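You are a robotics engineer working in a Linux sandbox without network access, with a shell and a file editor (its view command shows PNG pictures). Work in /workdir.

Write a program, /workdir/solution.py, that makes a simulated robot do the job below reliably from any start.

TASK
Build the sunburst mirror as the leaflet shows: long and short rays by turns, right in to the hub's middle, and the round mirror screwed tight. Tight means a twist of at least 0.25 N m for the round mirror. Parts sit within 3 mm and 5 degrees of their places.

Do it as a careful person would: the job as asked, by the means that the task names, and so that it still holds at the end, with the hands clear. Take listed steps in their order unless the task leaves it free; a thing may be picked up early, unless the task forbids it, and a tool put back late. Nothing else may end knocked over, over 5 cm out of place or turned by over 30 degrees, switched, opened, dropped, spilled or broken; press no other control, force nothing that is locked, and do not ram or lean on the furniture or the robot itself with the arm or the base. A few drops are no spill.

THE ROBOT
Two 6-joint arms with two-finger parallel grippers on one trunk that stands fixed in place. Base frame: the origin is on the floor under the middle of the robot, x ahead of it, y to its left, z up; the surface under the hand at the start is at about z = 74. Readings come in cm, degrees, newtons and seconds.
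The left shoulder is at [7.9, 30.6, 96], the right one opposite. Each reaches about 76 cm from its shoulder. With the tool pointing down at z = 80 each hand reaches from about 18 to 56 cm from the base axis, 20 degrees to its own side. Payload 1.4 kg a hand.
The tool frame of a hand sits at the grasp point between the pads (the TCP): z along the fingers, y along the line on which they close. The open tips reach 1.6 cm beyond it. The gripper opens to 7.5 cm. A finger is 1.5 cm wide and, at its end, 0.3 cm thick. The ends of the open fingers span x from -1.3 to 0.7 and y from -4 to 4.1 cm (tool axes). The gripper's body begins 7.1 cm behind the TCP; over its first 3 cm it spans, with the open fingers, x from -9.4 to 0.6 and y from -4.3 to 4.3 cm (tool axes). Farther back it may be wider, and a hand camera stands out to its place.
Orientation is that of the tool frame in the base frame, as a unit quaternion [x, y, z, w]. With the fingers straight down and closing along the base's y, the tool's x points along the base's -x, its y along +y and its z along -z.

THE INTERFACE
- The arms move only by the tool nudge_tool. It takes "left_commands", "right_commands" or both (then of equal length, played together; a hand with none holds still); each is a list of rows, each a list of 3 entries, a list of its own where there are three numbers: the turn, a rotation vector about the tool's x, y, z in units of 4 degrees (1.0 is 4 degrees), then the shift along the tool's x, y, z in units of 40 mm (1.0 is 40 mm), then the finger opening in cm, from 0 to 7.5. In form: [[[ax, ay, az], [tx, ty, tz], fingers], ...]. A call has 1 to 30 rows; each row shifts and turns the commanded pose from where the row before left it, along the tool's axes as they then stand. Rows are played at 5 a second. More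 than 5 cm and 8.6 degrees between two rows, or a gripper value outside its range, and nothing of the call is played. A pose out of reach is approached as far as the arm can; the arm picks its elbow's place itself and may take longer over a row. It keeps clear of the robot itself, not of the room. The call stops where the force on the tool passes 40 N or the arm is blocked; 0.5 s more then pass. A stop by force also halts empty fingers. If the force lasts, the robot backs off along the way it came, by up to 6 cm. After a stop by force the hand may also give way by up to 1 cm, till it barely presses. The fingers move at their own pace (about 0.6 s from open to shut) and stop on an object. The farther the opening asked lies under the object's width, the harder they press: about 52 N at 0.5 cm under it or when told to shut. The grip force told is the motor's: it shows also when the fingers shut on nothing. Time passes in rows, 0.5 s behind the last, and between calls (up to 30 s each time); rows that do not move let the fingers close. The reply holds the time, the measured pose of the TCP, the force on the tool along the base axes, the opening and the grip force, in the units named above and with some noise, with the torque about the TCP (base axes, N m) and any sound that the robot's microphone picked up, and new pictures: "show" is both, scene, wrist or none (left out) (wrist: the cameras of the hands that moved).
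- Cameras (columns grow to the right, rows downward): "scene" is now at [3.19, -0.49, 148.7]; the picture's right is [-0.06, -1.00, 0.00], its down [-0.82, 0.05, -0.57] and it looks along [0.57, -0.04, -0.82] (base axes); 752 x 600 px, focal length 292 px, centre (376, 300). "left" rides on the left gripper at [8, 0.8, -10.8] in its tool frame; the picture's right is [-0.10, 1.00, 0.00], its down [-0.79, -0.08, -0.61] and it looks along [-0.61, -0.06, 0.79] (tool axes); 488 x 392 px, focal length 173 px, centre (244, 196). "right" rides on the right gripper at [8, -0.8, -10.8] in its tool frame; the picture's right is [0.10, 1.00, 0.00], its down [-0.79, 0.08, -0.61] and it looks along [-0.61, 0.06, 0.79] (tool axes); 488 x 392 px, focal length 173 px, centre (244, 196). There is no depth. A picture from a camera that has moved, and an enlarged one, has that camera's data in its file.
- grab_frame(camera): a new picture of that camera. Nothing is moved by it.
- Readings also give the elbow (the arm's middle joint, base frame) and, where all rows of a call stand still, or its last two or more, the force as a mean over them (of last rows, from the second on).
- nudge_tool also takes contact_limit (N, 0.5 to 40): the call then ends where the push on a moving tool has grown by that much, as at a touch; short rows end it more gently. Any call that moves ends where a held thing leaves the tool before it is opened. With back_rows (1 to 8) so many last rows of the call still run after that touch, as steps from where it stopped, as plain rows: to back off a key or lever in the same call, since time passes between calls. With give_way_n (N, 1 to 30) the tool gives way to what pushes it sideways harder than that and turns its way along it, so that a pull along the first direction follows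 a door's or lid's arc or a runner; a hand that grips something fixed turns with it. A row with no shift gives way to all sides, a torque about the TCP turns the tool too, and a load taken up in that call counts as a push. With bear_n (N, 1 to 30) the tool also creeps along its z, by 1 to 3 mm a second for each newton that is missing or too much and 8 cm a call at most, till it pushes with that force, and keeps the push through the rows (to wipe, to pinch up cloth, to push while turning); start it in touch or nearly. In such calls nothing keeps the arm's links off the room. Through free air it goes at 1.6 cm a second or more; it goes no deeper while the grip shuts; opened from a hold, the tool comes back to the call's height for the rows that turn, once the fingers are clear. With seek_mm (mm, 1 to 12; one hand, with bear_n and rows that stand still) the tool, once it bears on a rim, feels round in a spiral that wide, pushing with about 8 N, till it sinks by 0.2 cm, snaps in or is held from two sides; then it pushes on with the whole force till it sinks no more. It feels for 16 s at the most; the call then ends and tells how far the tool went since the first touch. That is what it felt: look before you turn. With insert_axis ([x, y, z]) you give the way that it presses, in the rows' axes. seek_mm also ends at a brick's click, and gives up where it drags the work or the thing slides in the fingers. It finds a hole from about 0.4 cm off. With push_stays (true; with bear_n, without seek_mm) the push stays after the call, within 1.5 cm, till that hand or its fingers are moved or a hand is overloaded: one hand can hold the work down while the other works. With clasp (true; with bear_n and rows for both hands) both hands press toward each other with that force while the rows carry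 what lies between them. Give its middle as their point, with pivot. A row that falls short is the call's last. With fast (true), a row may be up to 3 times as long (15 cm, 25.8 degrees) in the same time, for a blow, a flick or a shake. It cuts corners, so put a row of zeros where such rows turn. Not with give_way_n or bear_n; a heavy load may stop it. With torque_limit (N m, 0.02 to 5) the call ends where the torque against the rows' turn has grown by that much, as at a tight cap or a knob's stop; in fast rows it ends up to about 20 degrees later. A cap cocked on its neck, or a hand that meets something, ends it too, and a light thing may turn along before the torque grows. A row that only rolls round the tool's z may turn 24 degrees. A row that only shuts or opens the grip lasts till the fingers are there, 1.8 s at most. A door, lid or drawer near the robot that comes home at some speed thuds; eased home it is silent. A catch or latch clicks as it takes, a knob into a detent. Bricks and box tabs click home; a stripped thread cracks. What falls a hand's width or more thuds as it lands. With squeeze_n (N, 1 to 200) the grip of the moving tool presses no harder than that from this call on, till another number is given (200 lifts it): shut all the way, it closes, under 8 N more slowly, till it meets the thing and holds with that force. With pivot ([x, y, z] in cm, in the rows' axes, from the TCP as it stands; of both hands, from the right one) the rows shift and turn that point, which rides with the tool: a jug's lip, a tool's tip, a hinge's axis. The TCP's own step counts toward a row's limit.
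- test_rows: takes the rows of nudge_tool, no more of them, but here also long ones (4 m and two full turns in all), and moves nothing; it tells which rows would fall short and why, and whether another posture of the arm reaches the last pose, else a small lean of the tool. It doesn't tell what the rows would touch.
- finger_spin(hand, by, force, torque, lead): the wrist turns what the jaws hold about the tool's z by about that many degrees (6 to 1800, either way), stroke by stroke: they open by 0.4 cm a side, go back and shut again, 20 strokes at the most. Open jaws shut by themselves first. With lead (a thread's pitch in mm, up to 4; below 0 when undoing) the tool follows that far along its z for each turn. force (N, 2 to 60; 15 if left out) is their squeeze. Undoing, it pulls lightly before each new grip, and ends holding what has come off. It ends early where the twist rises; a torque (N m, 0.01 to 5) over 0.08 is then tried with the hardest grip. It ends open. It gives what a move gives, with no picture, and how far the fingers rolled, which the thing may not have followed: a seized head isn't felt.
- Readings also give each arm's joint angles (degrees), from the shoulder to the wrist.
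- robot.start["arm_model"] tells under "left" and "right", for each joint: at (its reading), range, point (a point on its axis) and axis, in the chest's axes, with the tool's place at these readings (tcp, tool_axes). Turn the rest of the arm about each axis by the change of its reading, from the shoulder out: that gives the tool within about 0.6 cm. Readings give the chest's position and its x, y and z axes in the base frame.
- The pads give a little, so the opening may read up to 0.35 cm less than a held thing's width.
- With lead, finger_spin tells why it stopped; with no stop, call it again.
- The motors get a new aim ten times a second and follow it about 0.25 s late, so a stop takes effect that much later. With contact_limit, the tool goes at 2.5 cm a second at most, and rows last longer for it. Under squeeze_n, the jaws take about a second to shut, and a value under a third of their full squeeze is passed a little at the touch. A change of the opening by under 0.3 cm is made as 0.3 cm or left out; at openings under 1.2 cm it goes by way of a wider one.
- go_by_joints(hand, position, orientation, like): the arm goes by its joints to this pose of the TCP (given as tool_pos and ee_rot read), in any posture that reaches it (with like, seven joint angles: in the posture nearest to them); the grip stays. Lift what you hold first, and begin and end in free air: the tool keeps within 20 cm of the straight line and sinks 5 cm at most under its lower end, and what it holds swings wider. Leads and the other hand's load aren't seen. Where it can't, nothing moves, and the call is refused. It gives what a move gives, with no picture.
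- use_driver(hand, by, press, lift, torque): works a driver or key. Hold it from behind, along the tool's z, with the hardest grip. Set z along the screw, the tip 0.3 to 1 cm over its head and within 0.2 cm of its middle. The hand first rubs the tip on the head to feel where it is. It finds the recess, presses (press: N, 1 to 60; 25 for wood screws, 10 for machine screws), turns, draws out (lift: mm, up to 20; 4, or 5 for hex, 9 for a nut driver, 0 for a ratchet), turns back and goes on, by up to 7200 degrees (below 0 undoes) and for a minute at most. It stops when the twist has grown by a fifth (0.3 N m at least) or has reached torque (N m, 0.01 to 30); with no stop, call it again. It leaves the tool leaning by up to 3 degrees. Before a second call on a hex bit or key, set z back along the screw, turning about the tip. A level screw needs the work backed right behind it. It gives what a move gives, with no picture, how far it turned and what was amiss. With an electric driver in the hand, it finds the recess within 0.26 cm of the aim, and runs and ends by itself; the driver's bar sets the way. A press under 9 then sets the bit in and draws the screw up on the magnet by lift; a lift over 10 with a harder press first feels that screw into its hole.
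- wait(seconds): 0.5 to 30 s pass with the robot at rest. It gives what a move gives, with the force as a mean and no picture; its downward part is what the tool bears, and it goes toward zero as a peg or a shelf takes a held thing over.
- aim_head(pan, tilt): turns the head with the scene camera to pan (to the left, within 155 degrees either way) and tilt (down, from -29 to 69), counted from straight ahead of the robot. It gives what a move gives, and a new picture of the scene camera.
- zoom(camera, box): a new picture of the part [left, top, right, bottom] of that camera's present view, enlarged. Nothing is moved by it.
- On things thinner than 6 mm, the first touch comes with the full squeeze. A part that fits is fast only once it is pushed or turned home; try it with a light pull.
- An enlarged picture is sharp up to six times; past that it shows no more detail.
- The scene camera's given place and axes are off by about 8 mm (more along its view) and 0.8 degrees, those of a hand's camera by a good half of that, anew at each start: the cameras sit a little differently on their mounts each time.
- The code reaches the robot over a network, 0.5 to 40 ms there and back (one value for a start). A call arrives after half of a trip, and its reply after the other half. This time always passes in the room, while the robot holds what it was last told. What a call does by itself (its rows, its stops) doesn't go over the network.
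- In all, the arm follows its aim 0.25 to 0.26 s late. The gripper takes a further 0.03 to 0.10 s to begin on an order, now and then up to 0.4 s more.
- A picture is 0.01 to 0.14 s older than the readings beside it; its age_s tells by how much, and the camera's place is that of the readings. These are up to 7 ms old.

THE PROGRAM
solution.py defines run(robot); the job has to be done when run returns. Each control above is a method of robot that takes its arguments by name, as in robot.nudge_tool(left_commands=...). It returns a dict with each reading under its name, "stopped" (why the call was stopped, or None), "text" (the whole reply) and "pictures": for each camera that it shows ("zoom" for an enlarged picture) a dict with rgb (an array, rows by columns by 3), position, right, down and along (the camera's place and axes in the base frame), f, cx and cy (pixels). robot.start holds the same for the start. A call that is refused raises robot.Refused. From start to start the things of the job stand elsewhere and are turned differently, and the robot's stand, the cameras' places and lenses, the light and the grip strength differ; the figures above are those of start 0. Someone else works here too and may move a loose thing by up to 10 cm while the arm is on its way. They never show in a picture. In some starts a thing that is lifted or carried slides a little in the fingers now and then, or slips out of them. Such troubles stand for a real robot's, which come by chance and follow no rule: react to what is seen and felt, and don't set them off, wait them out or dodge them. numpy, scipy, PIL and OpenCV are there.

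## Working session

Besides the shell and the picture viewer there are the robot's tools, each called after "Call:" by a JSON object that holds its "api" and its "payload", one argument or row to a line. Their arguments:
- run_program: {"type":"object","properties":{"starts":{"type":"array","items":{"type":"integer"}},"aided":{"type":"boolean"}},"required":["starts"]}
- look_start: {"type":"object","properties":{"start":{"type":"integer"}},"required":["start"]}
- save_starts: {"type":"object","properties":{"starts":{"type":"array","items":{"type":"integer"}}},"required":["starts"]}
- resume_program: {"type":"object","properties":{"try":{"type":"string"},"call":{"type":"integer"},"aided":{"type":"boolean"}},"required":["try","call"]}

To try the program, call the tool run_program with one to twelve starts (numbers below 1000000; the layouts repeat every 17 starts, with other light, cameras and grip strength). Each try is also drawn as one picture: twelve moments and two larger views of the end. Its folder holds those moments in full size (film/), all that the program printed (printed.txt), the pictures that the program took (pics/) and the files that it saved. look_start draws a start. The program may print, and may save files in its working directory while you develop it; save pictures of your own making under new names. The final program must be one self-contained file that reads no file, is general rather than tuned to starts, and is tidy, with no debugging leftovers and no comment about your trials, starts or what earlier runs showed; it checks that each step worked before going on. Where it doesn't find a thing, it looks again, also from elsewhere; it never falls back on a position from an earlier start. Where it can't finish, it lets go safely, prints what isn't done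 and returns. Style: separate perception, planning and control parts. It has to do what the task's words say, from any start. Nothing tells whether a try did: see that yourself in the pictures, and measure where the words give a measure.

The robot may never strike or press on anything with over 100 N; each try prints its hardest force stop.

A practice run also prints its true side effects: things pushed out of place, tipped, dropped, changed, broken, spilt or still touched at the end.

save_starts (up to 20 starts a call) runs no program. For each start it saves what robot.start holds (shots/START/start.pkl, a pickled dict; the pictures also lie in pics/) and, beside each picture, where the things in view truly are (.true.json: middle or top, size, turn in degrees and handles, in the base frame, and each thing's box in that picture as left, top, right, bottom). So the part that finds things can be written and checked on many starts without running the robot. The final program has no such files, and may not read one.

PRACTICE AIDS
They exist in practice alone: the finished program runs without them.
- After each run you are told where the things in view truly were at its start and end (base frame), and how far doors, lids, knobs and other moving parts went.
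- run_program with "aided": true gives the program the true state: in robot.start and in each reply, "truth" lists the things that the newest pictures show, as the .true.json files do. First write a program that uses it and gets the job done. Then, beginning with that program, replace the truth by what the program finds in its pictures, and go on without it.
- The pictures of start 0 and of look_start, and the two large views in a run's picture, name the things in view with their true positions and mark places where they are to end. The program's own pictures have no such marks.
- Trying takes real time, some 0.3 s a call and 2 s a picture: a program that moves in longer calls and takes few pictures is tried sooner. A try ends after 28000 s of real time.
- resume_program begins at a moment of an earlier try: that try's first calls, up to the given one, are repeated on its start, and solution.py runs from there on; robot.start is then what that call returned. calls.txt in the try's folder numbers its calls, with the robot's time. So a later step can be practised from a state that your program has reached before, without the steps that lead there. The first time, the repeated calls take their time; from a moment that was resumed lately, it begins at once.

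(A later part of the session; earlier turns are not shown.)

```bash
cd /workdir; ls; ls dev; wc -l dev/*.py; cat dev/build.sh
```

```text
__pycache__
dev
pics
runs
shots
solution.py
start0
build.sh
dbg.py
e1.py
e2.py
e3.py
e4.py
e5.py
e6.py
e7.py
e7lib.py
e8.py
env.py
kin0.py
kin1.py
lib0.py
meas_hub.py
mont.py
p1_base.py
p2_fit.py
p2b_hand.py
p3_kin.py
p3b_calib.py
p4_ctl.py
plot.py
t1.py
t10.py
t11.py
t12.py
t13.py
t14.py
t15.py
t16.py
t17.py
t2.py
t3.py
t4.py
t5.py
t6.py
t7.py
t8.py
t9.py
v.py
x_ctl0.py
x_dbg.py
   25 dev/dbg.py
   32 dev/e1.py
   22 dev/e2.py
   13 dev/e3.py
   19 dev/e4.py
   34 dev/e5.py
   23 dev/e6.py
  126 dev/e7.py
   93 dev/e7lib.py
   11 dev/e8.py
    1 dev/env.py
   23 dev/kin0.py
   36 dev/kin1.py
   50 dev/lib0.py
   89 dev/meas_hub.py
   11 dev/mont.py
   98 dev/p1_base.py
  281 dev/p2_fit.py
   87 dev/p2b_hand.py
  121 dev/p3_kin.py
   65 dev/p3b_calib.py
  171 dev/p4_ctl.py
   20 dev/plot.py
   13 dev/t1.py
    6 dev/t10.py
    7 dev/t11.py
    3 dev/t12.py
    5 dev/t13.py
   14 dev/t14.py
   12 dev/t15.py
   21 dev/t16.py
   22 dev/t17.py
   15 dev/t2.py
   26 dev/t3.py
   31 dev/t4.py
    9 dev/t5.py
   25 dev/t6.py
   26 dev/t7.py
   16 dev/t8.py
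   18 dev/t9.py
    3 dev/v.py
   41 dev/x_ctl0.py
   20 dev/x_dbg.py
 1784 total
#!/bin/bash
# [CP=run/cp_name] build.sh tail.py  -> dev solution
cd /workdir/dev; cat p1_base.py x_dbg.py $(ls p[2-9]*.py | grep -v "${SKIP:-zzzz}") "$@" > ../solution.py
[ -n "$CP" ] && python -c "
import zlib,base64;print('CP=%r'%base64.b64encode(zlib.compress(open('/workdir/runs/$CP.pkl','rb').read())).decode())" >> ../solution.py
python -m py_compile ../solution.py
```

```bash
cd /workdir/dev; cat p1_base.py p2_fit.py
```

```text
"""Builds the sunburst mirror: long rays, short rays, pearl plate, round mirror.

Lengths are in cm and angles in degrees. A pose is a 4 x 4 matrix.
"""
import math

import cv2
import numpy as np
from scipy.spatial.transform import Rotation

# ---------------------------------------------------------------------------
# Geometry
# ---------------------------------------------------------------------------


def unit(v):
    v = np.asarray(v, float)
    return v / np.maximum(np.linalg.norm(v, axis=-1, keepdims=True), 1e-12)


def norm(v):
    return float(np.linalg.norm(v))


def sind(a):
    return math.sin(math.radians(a))


def cosd(a):
    return math.cos(math.radians(a))


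def wrap(a, period=360.0):
    return (a + period / 2) % period - period / 2


def bearing(v):
    return math.degrees(math.atan2(v[1], v[0]))


def heading(a):
    return np.array([cosd(a), sind(a), 0.0])


def shift(x=0.0, y=0.0, z=0.0):
    pose = np.eye(4)
    pose[:3, 3] = x, y, z
    return pose


def turn(x=0.0, y=0.0, z=0.0):
    """Pose that turns by the rotation vector (x, y, z)."""
    pose = np.eye(4)
    pose[:3, :3] = cv2.Rodrigues(np.radians([float(x), float(y), float(z)]))[0]
    return pose


def inverse(pose):
    back = np.eye(4)
    back[:3, :3] = pose[:3, :3].T
    back[:3, 3] = -pose[:3, :3].T @ pose[:3, 3]
    return back


def carry(pose, points):
    return np.asarray(points, float) @ pose[:3, :3].T + pose[:3, 3]


def twist(pose):
    """Shift and rotation vector of a pose as six numbers."""
    return np.r_[pose[:3, 3], Rotation.from_matrix(pose[:3, :3]).as_rotvec(degrees=True)]


def from_twist(six):
    return shift(*six[:3]) @ turn(*six[3:])


def place_of(pose):
    return pose[:3, 3]


def yaw_of(pose):
    return bearing(pose[:3, 0])


def tilt_of(pose):
    return math.degrees(math.acos(min(1.0, abs(pose[2, 2]))))


def flat_distance(a, b):
    return math.hypot(a[0] - b[0], a[1] - b[1])


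def ring(radius, height, count, phase=0.0):
    a = np.radians(phase) + np.arange(count) * 2 * np.pi / count
    return np.stack([radius * np.cos(a), radius * np.sin(a), np.full(count, float(height))], 1)


# ---------------------------------------------------------------------------
# Perception: pictures and edge models
# ---------------------------------------------------------------------------

TABLE = 74.0
SLOTS = 14
SLOT_STEP = 360.0 / SLOTS
SLOT_FLOOR, TOOTH_TOP, SLOT_HALF = 0.6, 1.44, 0.64
BOSS_RADIUS, BOSS_TOP, HUB_RADIUS, STUD_TOP = 3.8, 1.66, 6.8, 3.3
BAR_HALF, BALL = 0.6, 1.2
RAY_LENGTH = {"long": 12.2, "short": 8.8}

ANY, DARK, BRIGHT = 0, 1, -1


class View:
    """A picture and the pose of the camera that took it."""

    def __init__(self, picture, pose):
        self.rgb = picture["rgb"]
        self.pose = pose
        self.f = picture["f"]
        self.centre = np.array([picture["cx"], picture["cy"]])
        self.size = np.array(self.rgb.shape[1::-1])
        self.eye = place_of(pose)
        self.smooth = cv2.GaussianBlur(self.rgb.astype(np.float32), (0, 0), 0.7)
        self.mask = np.zeros(self.rgb.shape[:2], np.uint8)

    def project(self, points):
        local = (np.asarray(points, float) - self.eye) @ self.pose[:3, :3]
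        return self.centre + self.f * local[..., :2] / np.maximum(local[..., 2:], 0.5)

    def sight(self, pixels):
        flat = (np.asarray(pixels, float) - self.centre) / self.f
        return unit(np.concatenate([flat, np.ones_like(flat[..., :1])], -1) @ self.pose[:3, :3].T)

    def on_level(self, pixels, height):
        sight = self.sight(pixels)
        return self.eye + sight * (height - self.eye[2]) / sight[..., 2:]

    def shows(self, pixels, margin=2.0):
        """Which pixels lie in the picture and aren't masked."""
        whole = np.clip(pixels, 0, self.size - 1).astype(int)
        return np.all((pixels > margin) & (pixels < self.size - margin), -1) & (self.mask[whole[..., 1], whole[..., 0]] == 0)

    def colours(self, pixels):
        """Smoothed colours at a grid (rows, columns, 2) of pixel positions."""
        grid = (pixels - 0.5).astype(np.float32)
        return cv2.remap(self.smooth, grid, None, cv2.INTER_LINEAR, borderMode=cv2.BORDER_REPLICATE)


def edge_table(points, along, outward, shade, weight=1.0):
    """One row for each edge point: place, direction, outward side, shade inside, weight."""
    ones = np.ones((len(points), 1))
    return np.hstack([points, along * ones, outward * ones, shade * ones, weight * ones])


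def circle_edges(radius, height, count, shade, weight=1.0):
    out = ring(1.0, 0.0, count)
    return edge_table(ring(radius, height, count), ring(1.0, 0.0, count, 90.0), out, shade, weight)


def ball_edges(centre, radius, eye, count=28):
    sight = eye - centre
    far = norm(sight)
    side = unit(np.cross(sight, [0.31, 0.95, 0.02]))
    axes = np.array([side, np.cross(sight / far, side), sight / far])
    out = ring(1.0, 0.0, count) @ axes
    near = radius * radius / far
    points = centre + near * axes[2] + out * math.sqrt(radius * radius - near * near)
    return edge_table(points, ring(1.0, 0.0, count, 90.0) @ axes, out, ANY)


class Prism:
    """A convex body given as a stack of quadrilaterals, sampled along its edges."""

    def __init__(self, layers, spacing, shortest=0.7):
        corners = np.concatenate(layers)
        top = len(corners) - 4
        faces = [[0, 1, 2, 3], [top, top + 1, top + 2, top + 3]]
        faces += [[k + i, k + (i + 1) % 4, k + 4 + (i + 1) % 4, k + 4 + i]
                  for k in range(0, top, 4) for i in range(4)]
        sides = {}
        for face in faces:
            quad = corners[face]
            normal = unit(np.cross(quad[2] - quad[0], quad[3] - quad[1]))
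            normal *= np.sign(normal @ (quad.mean(0) - corners.mean(0)))
            for i in range(4):
                sides.setdefault(tuple(sorted((face[i], face[i - 1]))), []).append(normal)
        rows = []
        for (a, b), normals in sides.items():
            run = corners[b] - corners[a]
            if norm(run) >= shortest:
                count = max(3, round(norm(run) / spacing))
                for t in np.linspace(0.17, norm(run) - 0.17, count) / norm(run):
                    rows.append(np.r_[corners[a] + t * run, unit(run), normals[0], normals[1]])
        self.rows = np.array(rows)

    def repeated(self, poses):
        rows = self.rows.reshape(-1, 4, 3)
        self.rows = np.concatenate([rows @ p[:3, :3].T for p in poses]).reshape(-1, 12)
        return self

    def edges(self, eye, shade, crease_weight=0.0):
        points, along, first, second = np.split(self.rows, 4, 1)
        sight = unit(eye - points)
        a, b = (sight * first).sum(1), (sight * second).sum(1)
        rim = (a > 0) != (b > 0)
        table = [edge_table(points[rim], along[rim], (first + second)[rim], shade)]
        crease = (a > 0.12) & (b > 0.12)
        if crease_weight:
            table.append(edge_table(points[crease], along[crease], (first - second)[crease], ANY, crease_weight))
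        return np.concatenate(table)


def hidden_by_box(points, eye, low, high):
    """Which points lie behind or in the box from low to high, as seen from the eye."""
    run = eye - points
    run = np.where(np.abs(run) < 1e-9, 1e-9, run)
    a, b = (np.asarray(low) - points) / run, (np.asarray(high) - points) / run
    enter, leave = np.minimum(a, b).max(1), np.maximum(a, b).min(1)
    return (enter < leave) & (leave > 0) & (enter < 1)


def hidden_by_disc(points, eye, radius, height):
    run = eye - points
    cross = points + run * ((height - points[:, 2]) / run[:, 2])[:, None]
    return (points[:, 2] < height - 0.01) & (np.hypot(cross[:, 0], cross[:, 1]) < radius)


def hidden_by_ball(points, eye, centre, radius):
    sight = unit(eye - points)
    reach = np.maximum(((centre - points) * sight).sum(1), 0.0)
    return np.linalg.norm(points + sight * reach[:, None] - centre, axis=1) < radius


def slot_pose(slot):
    """Pose, in the hub's frame, of a ray that sits right in this slot."""
    return turn(z=slot * SLOT_STEP) @ shift(BOSS_RADIUS, 0.0, SLOT_FLOOR + BAR_HALF)


class RayModel:
    """A ray: the origin is the middle of its blunt end and x runs to the ball."""

    def __init__(self, kind):
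        self.kind = kind
        self.length = RAY_LENGTH[kind]
        self.bar_length = self.length - 2 * BALL + 0.2
        self.ball = np.array([self.length - BALL, 0.0, 0.0])
        square = np.array([[0, -1, -1], [0, 1, -1], [0, 1, 1], [0, -1, 1]]) * BAR_HALF
        self.bar = Prism([square, square + [self.bar_length, 0, 0]], 0.3)

    def hides(self, points, eye, margin=0.05):
        half = BAR_HALF + margin
        return (hidden_by_box(points, eye, [-margin, -half, -half], [self.bar_length, half, half])
                | hidden_by_ball(points, eye, self.ball, BALL + margin))

    def edges(self, eye):
        bar = self.bar.edges(eye, ANY, 0.4)
        end = bar[:, 0] < 1e-6
        bar[end, 10] = np.where(bar[end, 2] > BAR_HALF - 1e-6, 4.0, 1.0)
        bar = bar[~hidden_by_ball(bar[:, :3], eye, self.ball, BALL)]
        ball = ball_edges(self.ball, BALL if self.kind == "long" else BALL - 0.04, eye)
        half = BAR_HALF + 0.1
        ball = ball[~hidden_by_box(ball[:, :3], eye, [0, -half, -half], [self.bar_length + 0.1, half, half])]
        return np.concatenate([bar, ball])


RAYS = {kind: RayModel(kind) for kind in RAY_LENGTH}


def tooth_layer(height, half_gap):
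    half = SLOT_STEP / 2
    spread = [(r, s * (r * sind(half) - half_gap) / cosd(half)) for r, s in ((3.9, -1), (6.7, -1), (6.7, 1), (3.9, 1))]
    return np.array([[x, y, height] for x, y in spread])


class HubModel:
    """The hub: the origin is under its middle and x runs along a slot."""

    teeth = Prism([tooth_layer(SLOT_FLOOR, SLOT_HALF), tooth_layer(TOOTH_TOP - 0.17, SLOT_HALF),
                   tooth_layer(TOOTH_TOP, SLOT_HALF + 0.116)], 0.45
                  ).repeated([turn(z=(k + 0.5) * SLOT_STEP) for k in range(SLOTS)])

    def __init__(self, filled=None):
        self.filled = filled or {}

    def edges(self, eye):
        teeth = self.teeth.edges(eye, DARK)
        teeth = teeth[~hidden_by_disc(teeth[:, :3], eye, BOSS_RADIUS + 0.05, BOSS_TOP)]
        table = np.concatenate([teeth, circle_edges(3.66, BOSS_TOP, 56, BRIGHT, 0.5)])
        for slot, kind in self.filled.items():
            back = inverse(slot_pose(slot))
            table = table[~RAYS[kind].hides(carry(back, table[:, :3]), carry(back, eye), 0.12)]
        return table


def find_edges(view, pixels, normals, shade, reach):
    """Searches along each normal for the edge; gives its offset in pixels and its contrast."""
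    step = 0.5 if reach < 12 else 1.0
    count = int(reach / step) + 3
    offsets = np.arange(-count, count + 1) * step
    line = pixels[:, None] + normals[:, None] * offsets[:, None]
    side = (normals[:, ::-1] * [1.2, -1.2])[:, None]
    colour = (view.colours(line) + view.colours(line + side) + view.colours(line - side)) / 3
    change = colour[:, 4:] - colour[:, :-4]
    level = cv2.blur(colour.mean(2), (11, 1))[:, 2:-2] + 25.0
    light = change.mean(2)
    tint = change - colour[:, 2:-2] * (light / (colour[:, 2:-2].mean(2) + 5.0))[..., None]
    free = np.sqrt(light ** 2 + 1.5 * (tint ** 2).sum(2))
    strength = np.where(shade[:, None] == ANY, free, light * shade[:, None])
    offsets = offsets[2:-2]
    peak = (strength[:, 1:-1] >= strength[:, :-2]) & (strength[:, 1:-1] > strength[:, 2:])
    merit = np.sqrt(np.maximum(strength / level, 0)) * np.exp(-0.7 * (offsets / reach) ** 2)
    best = (merit[:, 1:-1] * peak).argmax(1) + 1
    rows = np.arange(len(pixels))
    before, top, after = (strength[rows, best + k] for k in (-1, 0, 1))
    fine = np.clip(0.5 * (after - before) / np.maximum(2 * top - before - after, 1e-6), -0.5, 0.5)
    return offsets[best] + fine * step, top / level[rows, best] * peak[rows, best - 1]


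class Fit:
    """A fitted pose, the share of edge points that were found, and its uncertainty."""

    def __init__(self, pose, support, count, spread):
        self.pose, self.support, self.count, self.spread = pose, support, count, spread


def edge_terms(view, model, pose, reach, hidden):
    """Linearised edge errors in cm for small moves of the model along its own axes."""
    eye = carry(inverse(pose), view.eye)
    table = model.edges(eye)
    points = carry(pose, table[:, :3])
    pixels = view.project(points)
    keep = view.shows(pixels, 4.0)
    if hidden is not None:
        keep &= ~hidden(points, view.eye)
    if keep.sum() < 3:
        return None
    table, points, pixels = table[keep], points[keep], pixels[keep]
    across = unit(np.cross(table[:, 3:6], table[:, :3] - eye))
    across *= np.where((across * table[:, 6:9]).sum(1) < 0, -1.0, 1.0)[:, None]
    along = unit(view.project(points + 0.01 * table[:, 3:6] @ pose[:3, :3].T) - pixels)
    normals = along[:, ::-1] * [1, -1]
    scale = ((view.project(points + 0.01 * across @ pose[:3, :3].T) - pixels) * normals).sum(1) / 0.01
    normals *= np.sign(scale)[:, None]
    scale = np.maximum(np.abs(scale), 1e-3)
    offset, contrast = find_edges(view, pixels, normals, table[:, 9], max(2.0, reach * np.median(scale)))
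    slope = np.hstack([across, np.radians(np.cross(table[:, :3], across))])
    weight = table[:, 10] * np.clip((contrast - 0.03) / 0.07, 0.0, 1.0)
    noise = np.hypot(0.35 / scale, 0.012)
    return slope, offset / scale, weight, noise, table[:, 10]


def fit_pose(views, model, guess, doubt, reaches, hidden=None, pivot=(0.0, 0.0, 0.0)):
    """Moves the model from the guess onto the edges in the views.

    doubt: how far the guess may be off along and about its axes, taken at the pivot.
    reaches: how far edges are sought in each round.
    """
    pose, centre = guess, shift(*pivot)
    prior = np.diag(1.0 / np.square(doubt))
    for reach in reaches:
        terms = [t for t in (edge_terms(v, model, pose, reach, hidden) for v in views) if t]
        if not terms:
            return Fit(guess, 0.0, 0, np.array(doubt, float))
        slope, error, weight, noise, worth = (np.concatenate(part) for part in zip(*terms))
        slope[:, 3:] -= np.radians(np.cross(pivot, slope[:, :3]))
        drift = twist(inverse(guess @ centre) @ pose @ centre)
        move = np.zeros(6)
        for width in (0.7, 0.45, 0.3, 0.2, 0.2):
            sigma = np.maximum(noise * 1.5, reach * width)
            trust = weight / (1 + ((error - slope @ move) / sigma) ** 2) ** 2
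            gain = trust / (4.0 * np.maximum(noise, 0.1 * reach) ** 2)
            normal = slope.T @ (slope * gain[:, None]) + prior
            move = np.linalg.solve(normal, slope.T @ (gain * error) - prior @ drift)
        pose = pose @ centre @ from_twist(move) @ inverse(centre)
    found = (np.abs(error - slope @ move) < 2.5 * noise) & (weight > 0.15)
    return Fit(pose, float(np.average(found, weights=worth)), int(found.sum()), np.sqrt(np.diag(np.linalg.inv(normal))))
```

```bash
cd /workdir/dev; cat p2b_hand.py p3_kin.py p3b_calib.py
```

```text
# ---------------------------------------------------------------------------
# Perception: the hub and the hand's own fingers
# ---------------------------------------------------------------------------

FINGER_TIP = np.array([0.75, 0.15, 1.3])
FINGER_END = 1.6
FINGER = np.array([[x, y, z] for z, xs, thick in ((1.7, (0.1, 0.9), 0.45), (-1.5, (-2.4, -0.2), 1.2),
                                                  (-7.1, (-8.0, -0.6), 3.6))
                   for x in xs for y in (-0.08, thick)])
PALM = np.array([[x, y, z] for x in (-9.4, 0.6) for y in (-4.8, 4.8) for z in (-7.1, -10.0)])


def sample(image, pixels):
    return cv2.remap(image, (pixels - 0.5).astype(np.float32), None, cv2.INTER_LINEAR,
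                     borderMode=cv2.BORDER_REPLICATE)


def hand_mask(view, tool, opening):
    """The pixels of a hand's picture that show the hand itself."""
    mask = np.zeros(view.rgb.shape[:2], np.uint8)
    finger = FINGER + [0.0, opening / 2, 0.0]
    for body in (finger, finger * [1, -1, 1], PALM):
        pixels = np.clip(view.project(carry(tool, body)), -20000, 20000)
        cv2.fillConvexPoly(mask, cv2.convexHull(pixels.astype(np.int32)), 1)
    return mask


def same_slots(hub, like):
    """The hub's pose, turned by whole slots to come nearest to the other pose."""
    return hub @ turn(z=round(yaw_of(inverse(hub) @ like) / SLOT_STEP) * SLOT_STEP)


def on_table(pose):
    return shift(pose[0, 3], pose[1, 3], TABLE) @ turn(z=yaw_of(pose))


def seek_hub(view, guess, radius, turns):
    """Coarse pose of the hub near the guess, from its dark teeth and lighter slots, and a score."""
    colour = cv2.GaussianBlur(view.rgb.astype(np.float32), (0, 0), 1.0) + 3.0
    brown = np.clip(np.log(colour[..., 0] * colour[..., 2] / colour[..., 1] ** 2), -0.35, 0.15)
    toothy = brown - 0.3 * np.log(colour.mean(2))
    line = np.arange(-radius, radius + 0.1, 0.25)
    shifts = np.array([[x, y, 0.0] for x in line for y in line])
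    best = (-1.0, guess)
    for yaw in turns:
        teeth, slots = (
            view.project(carry(guess, shifts[:, None] + np.concatenate([ring(r, z, SLOTS, a) for r in (4.9, 5.6, 6.3)])))
            for z, a in ((TOOTH_TOP, yaw + SLOT_STEP / 2), (1.2, yaw)))
        score = np.clip(sample(toothy, teeth) - sample(toothy, slots), -0.3, 0.3).mean(1)
        if score.max() > best[0]:
            best = (float(score.max()), guess @ shift(*shifts[score.argmax()]) @ turn(z=yaw))
    return best


def find_hub(view, guess, radius, filled=None):
    """The hub within the radius of the guess, however it is turned; None if it isn't seen."""
    for height in (0.0, 0.8, -0.8, 1.6, -1.6):
        coarse = seek_hub(view, shift(z=height) @ guess, radius, np.arange(-4, 5) * SLOT_STEP / 9)[1]
        fit = fit_pose([view], HubModel(filled), coarse, [1, 1, 1, 2, 2, 4], [0.5, 0.4, 0.3, 0.3, 0.2, 0.2, 0.1, 0.06, 0.06])
        if fit.support > 0.7 and fit.count > 50:
            fit.pose = same_slots(fit.pose, guess)
            return fit
    return None


def find_fingertips(views, tool, opening):
    """Lines of sight, in the camera's axes, to both fingertips; the views share one zoom."""
    light = np.array([v.smooth.max(2) for v in views])
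    backdrop = np.percentile(light, 70, axis=0)
    view, sights = views[0], []
    for side in (-1, 1):
        tip = view.project(carry(tool, (FINGER_TIP + [0, opening / 2, 0]) * [1, side, 1]))
        half = int(0.08 * view.f)
        left, top = (tip - half).astype(int)
        window = cv2.resize(backdrop[top:top + 2 * half, left:left + 2 * half], None, fx=4, fy=4,
                            interpolation=cv2.INTER_CUBIC)
        dark, bright = np.percentile(window, [2, 50])
        labels = cv2.connectedComponents((window < (dark + bright) / 2).astype(np.uint8))[1]
        rows, columns = np.nonzero(labels == np.bincount(labels[-1], minlength=2)[1:].argmax() + 1)
        if len(rows) == 0 or rows.min() == 0 or bright < 1.7 * dark:
            return None
        end = rows <= rows.min() + 0.016 * view.f
        pixel = np.array([left + (columns[end].mean() + 0.5) / 4, top + rows.min() / 4])
        sights.append(view.sight(pixel) @ view.pose[:3, :3])
    return np.array(sights)


# ---------------------------------------------------------------------------
# Planning: the arm's kinematics and paths
# ---------------------------------------------------------------------------

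SIDES = {"left": 1.0, "right": -1.0}
UPPER_ARM, FOREARM, WRIST = 26.4, math.hypot(24.5, 6.0), 7.4
FOREARM_BEND = bearing((24.5, 6.0))
HAND = turn(y=90.0) @ shift(4.395, 0.0, 16.625)
HAND_BACK = inverse(HAND)
DOWN = turn(y=180.0)
JOINT_LOW = np.array([-135.0, -70.0, 32.0, -83.0, -80.0, -113.0])
JOINT_HIGH = np.array([135.0, 105.0, 160.0, 83.0, 80.0, 113.0])


def arm_root(side):
    return np.array([6.0, 30.0 * SIDES[side], 96.0])


def to_polar(joints):
    """Swing, reach and height of the wrist, pitch, tilt and roll of the hand."""
    pitch = joints[1] + joints[2] + joints[3]
    links = ((UPPER_ARM, joints[1]), (FOREARM, joints[1] + joints[2] - FOREARM_BEND), (WRIST, pitch))
    reach = 2.0 + sum(length * sind(angle) for length, angle in links)
    height = sum(length * cosd(angle) for length, angle in links)
    return np.array([joints[0], reach, height, pitch, joints[4], joints[5]])


def from_polar(polar):
    """The joints for a polar pose. Beyond the arm's reach the elbow comes out straight."""
    swing, reach, height, pitch, tilt, roll = polar
    r, z = reach - 2.0 - WRIST * sind(pitch), height - WRIST * cosd(pitch)
    cosine = (r * r + z * z - UPPER_ARM ** 2 - FOREARM ** 2) / (2 * UPPER_ARM * FOREARM)
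    bend = math.degrees(math.acos(max(-1.0, min(1.0, cosine))))
    shoulder = bearing((z, r)) - bearing((UPPER_ARM + FOREARM * cosd(bend), FOREARM * sind(bend)))
    elbow = bend + FOREARM_BEND
    return np.array([swing, shoulder, elbow, pitch - shoulder - elbow, tilt, roll])


def tool_pose(side, joints):
    swing, reach, height, pitch, tilt, roll = to_polar(joints)
    wrist = shift(*arm_root(side)) @ turn(z=swing) @ shift(reach, 0.0, height)
    return wrist @ turn(y=pitch - 90.0) @ turn(z=tilt) @ turn(x=roll) @ HAND


def arm_joints(side, pose):
    wrist = pose @ HAND_BACK
    offset = place_of(wrist) - arm_root(side)
    swing = bearing(offset)
    axes = turn(z=-swing) @ wrist
    pitch = (bearing((axes[0, 0], -axes[2, 0])) + 90.0) % 360.0
    tilt = math.degrees(math.asin(max(-1.0, min(1.0, axes[1, 0]))))
    roll = bearing((axes[1, 1], -axes[1, 2]))
    return from_polar([swing, math.hypot(offset[0], offset[1]), offset[2], pitch, tilt, roll])


def elbow_place(side, joints):
    reach = 2.0 + UPPER_ARM * sind(joints[1])
    return arm_root(side) + reach * heading(joints[0]) + [0.0, 0.0, UPPER_ARM * cosd(joints[1])]


def joint_room(joints):
    """Degrees left to the nearest joint limit; negative if the pose can't be taken."""
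    return float(np.minimum(joints - JOINT_LOW, JOINT_HIGH - joints).min())


def slopes(function, values, step=0.01):
    """A function's value and its derivatives by each of the values."""
    base = function(values)
    return base, np.array([function(values + step * e) - base for e in np.eye(len(values))]).T / step


def read_joints(side, reply):
    """The joint readings, refined with the finer readings of tool and elbow."""
    told, sign = reply[side + "_joint angles"], -SIDES[side]
    rough = np.array([sign * told[0], told[1], told[3], told[4], sign * (90.0 - told[5]), sign * told[6]])
    tool = shift(*reply[side + "_tool_pos"])
    tool[:3, :3] = Rotation.from_quat(reply[side + "_ee_rot"]).as_matrix()

    def misfit(joints):
        off = twist(inverse(tool) @ tool_pose(side, joints))
        elbow = elbow_place(side, joints) - reply[side + "_elbow"]
        return np.r_[(joints - rough) / 0.03, off[:3] / 0.01, off[3:] / 0.04, elbow / 0.01]

    error, slope = slopes(misfit, rough)
    return rough - np.linalg.lstsq(slope, error, rcond=None)[0]


def eased(count):
    """Shares of a way for so many rows, starting and ending slowly."""
    speed = np.minimum(np.minimum(np.arange(count), np.arange(count)[::-1]) + 1.0, 3.0)
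    return np.cumsum(speed) / speed.sum()


def sampled(side, joints_at, pace):
    """Joints along a way, at most pace cm and twice as many degrees apart."""
    poses = [tool_pose(side, joints_at(t)) for t in np.linspace(0.0, 1.0, 9)]
    steps = [twist(inverse(a) @ b) for a, b in zip(poses, poses[1:])]
    rows = 8 * max(max(norm(s[:3]), norm(s[3:]) / 2.1) for s in steps) / pace
    return [joints_at(t) for t in eased(math.ceil(rows + min(rows, 2.0)) or 1)]


def swing_path(side, start, goal, pace):
    a, b = to_polar(start), to_polar(goal)
    return sampled(side, lambda t: from_polar(a + t * (b - a)), pace)


def straight_path(side, start, goal, pace, pivot=(0.0, 0.0, 0.0)):
    """The pivot, a point of the tool, goes straight while the tool turns evenly about it."""
    a, b = (tool_pose(side, joints) @ shift(*pivot) for joints in (start, goal))
    run, spin = place_of(b) - place_of(a), twist(inverse(a) @ b)[3:]
    back = inverse(shift(*pivot))
    return sampled(side, lambda t: arm_joints(side, shift(*run * t) @ a @ turn(*spin * t) @ back), pace)


def camera_pose(picture):
    pose = shift(*picture["position"])
    axes = np.array([picture["right"], picture["down"], picture["along"]]).T
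    pose[:3, :3] = Rotation.from_matrix(axes).as_matrix()
    return pose


# ---------------------------------------------------------------------------
# Perception: where the arms and cameras truly are
# ---------------------------------------------------------------------------


class Calibration:
    """Joint offsets and camera mounts, found from pictures of the hub and the fingertips.

    The unknowns are six joint offsets for each arm, six mount errors for each
    camera, and place and turn of the hub for each spell in which it lay still.
    """

    OFFSETS = {"left": slice(0, 6), "right": slice(6, 12)}
    MOUNTS = {"left": slice(12, 18), "right": slice(18, 24), "scene": slice(24, 30)}
    DOUBT = np.r_[[2.0] * 12, ([0.35] * 3 + [0.35] * 3) * 2, 0.5, 0.5, 0.8, [0.5] * 3]

    def __init__(self, told):
        self.told = told
        self.values = np.zeros(30)
        self.sightings = []
        self.tips = {}

    def offsets(self, side):
        return self.values[self.OFFSETS[side]]

    def mount(self, camera, values=None):
        values = self.values if values is None else values
        return self.told[camera] @ from_twist(values[self.MOUNTS[camera]])

    def camera(self, camera, joints=None, values=None):
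        values = self.values if values is None else values
        if camera == "scene":
            return self.mount(camera, values)
        return tool_pose(camera, joints + values[self.OFFSETS[camera]]) @ self.mount(camera, values)

    def hub(self, spell=None, values=None):
        values = self.values if values is None else values
        x, y, yaw = values[30:].reshape(-1, 3)[-1 if spell is None else spell]
        return shift(x, y, TABLE) @ turn(z=yaw)

    def begin_spell(self, hub):
        self.values = np.r_[self.values, hub[:2, 3], yaw_of(hub)]

    def add(self, camera, joints, view, fit):
        noise = np.hypot(fit.spread, [0.08, 0.08, 0.08, 0.2, 0.2, 0.2])
        self.sightings.append((camera, joints, inverse(view.pose) @ fit.pose, noise, len(self.values) // 3 - 11))

    def misfits(self, values):
        rows = []
        for camera, joints, seen, noise, spell in self.sightings:
            hub = self.hub(spell, values)
            rows.append(twist(inverse(same_slots(self.camera(camera, joints, values) @ seen, hub)) @ hub) / noise)
        for side, (sights, opening) in self.tips.items():
            tips = (FINGER_TIP + [0, opening / 2, 0]) * [[1, -1, 1], [1, 1, 1]]
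            rows.append(np.ravel(unit(carry(inverse(self.mount(side, values)), tips)) - sights) / 0.002)
        return np.concatenate(rows + [values[:30] / self.DOUBT])

    def solve(self):
        for _ in range(3):
            error, slope = slopes(self.misfits, self.values)
            trust = 1.0 / np.sqrt(1.0 + (error / 3.0) ** 2)
            trust[-30:] = 1.0
            self.values = self.values - np.linalg.lstsq(slope * trust[:, None], error * trust, rcond=None)[0]
```

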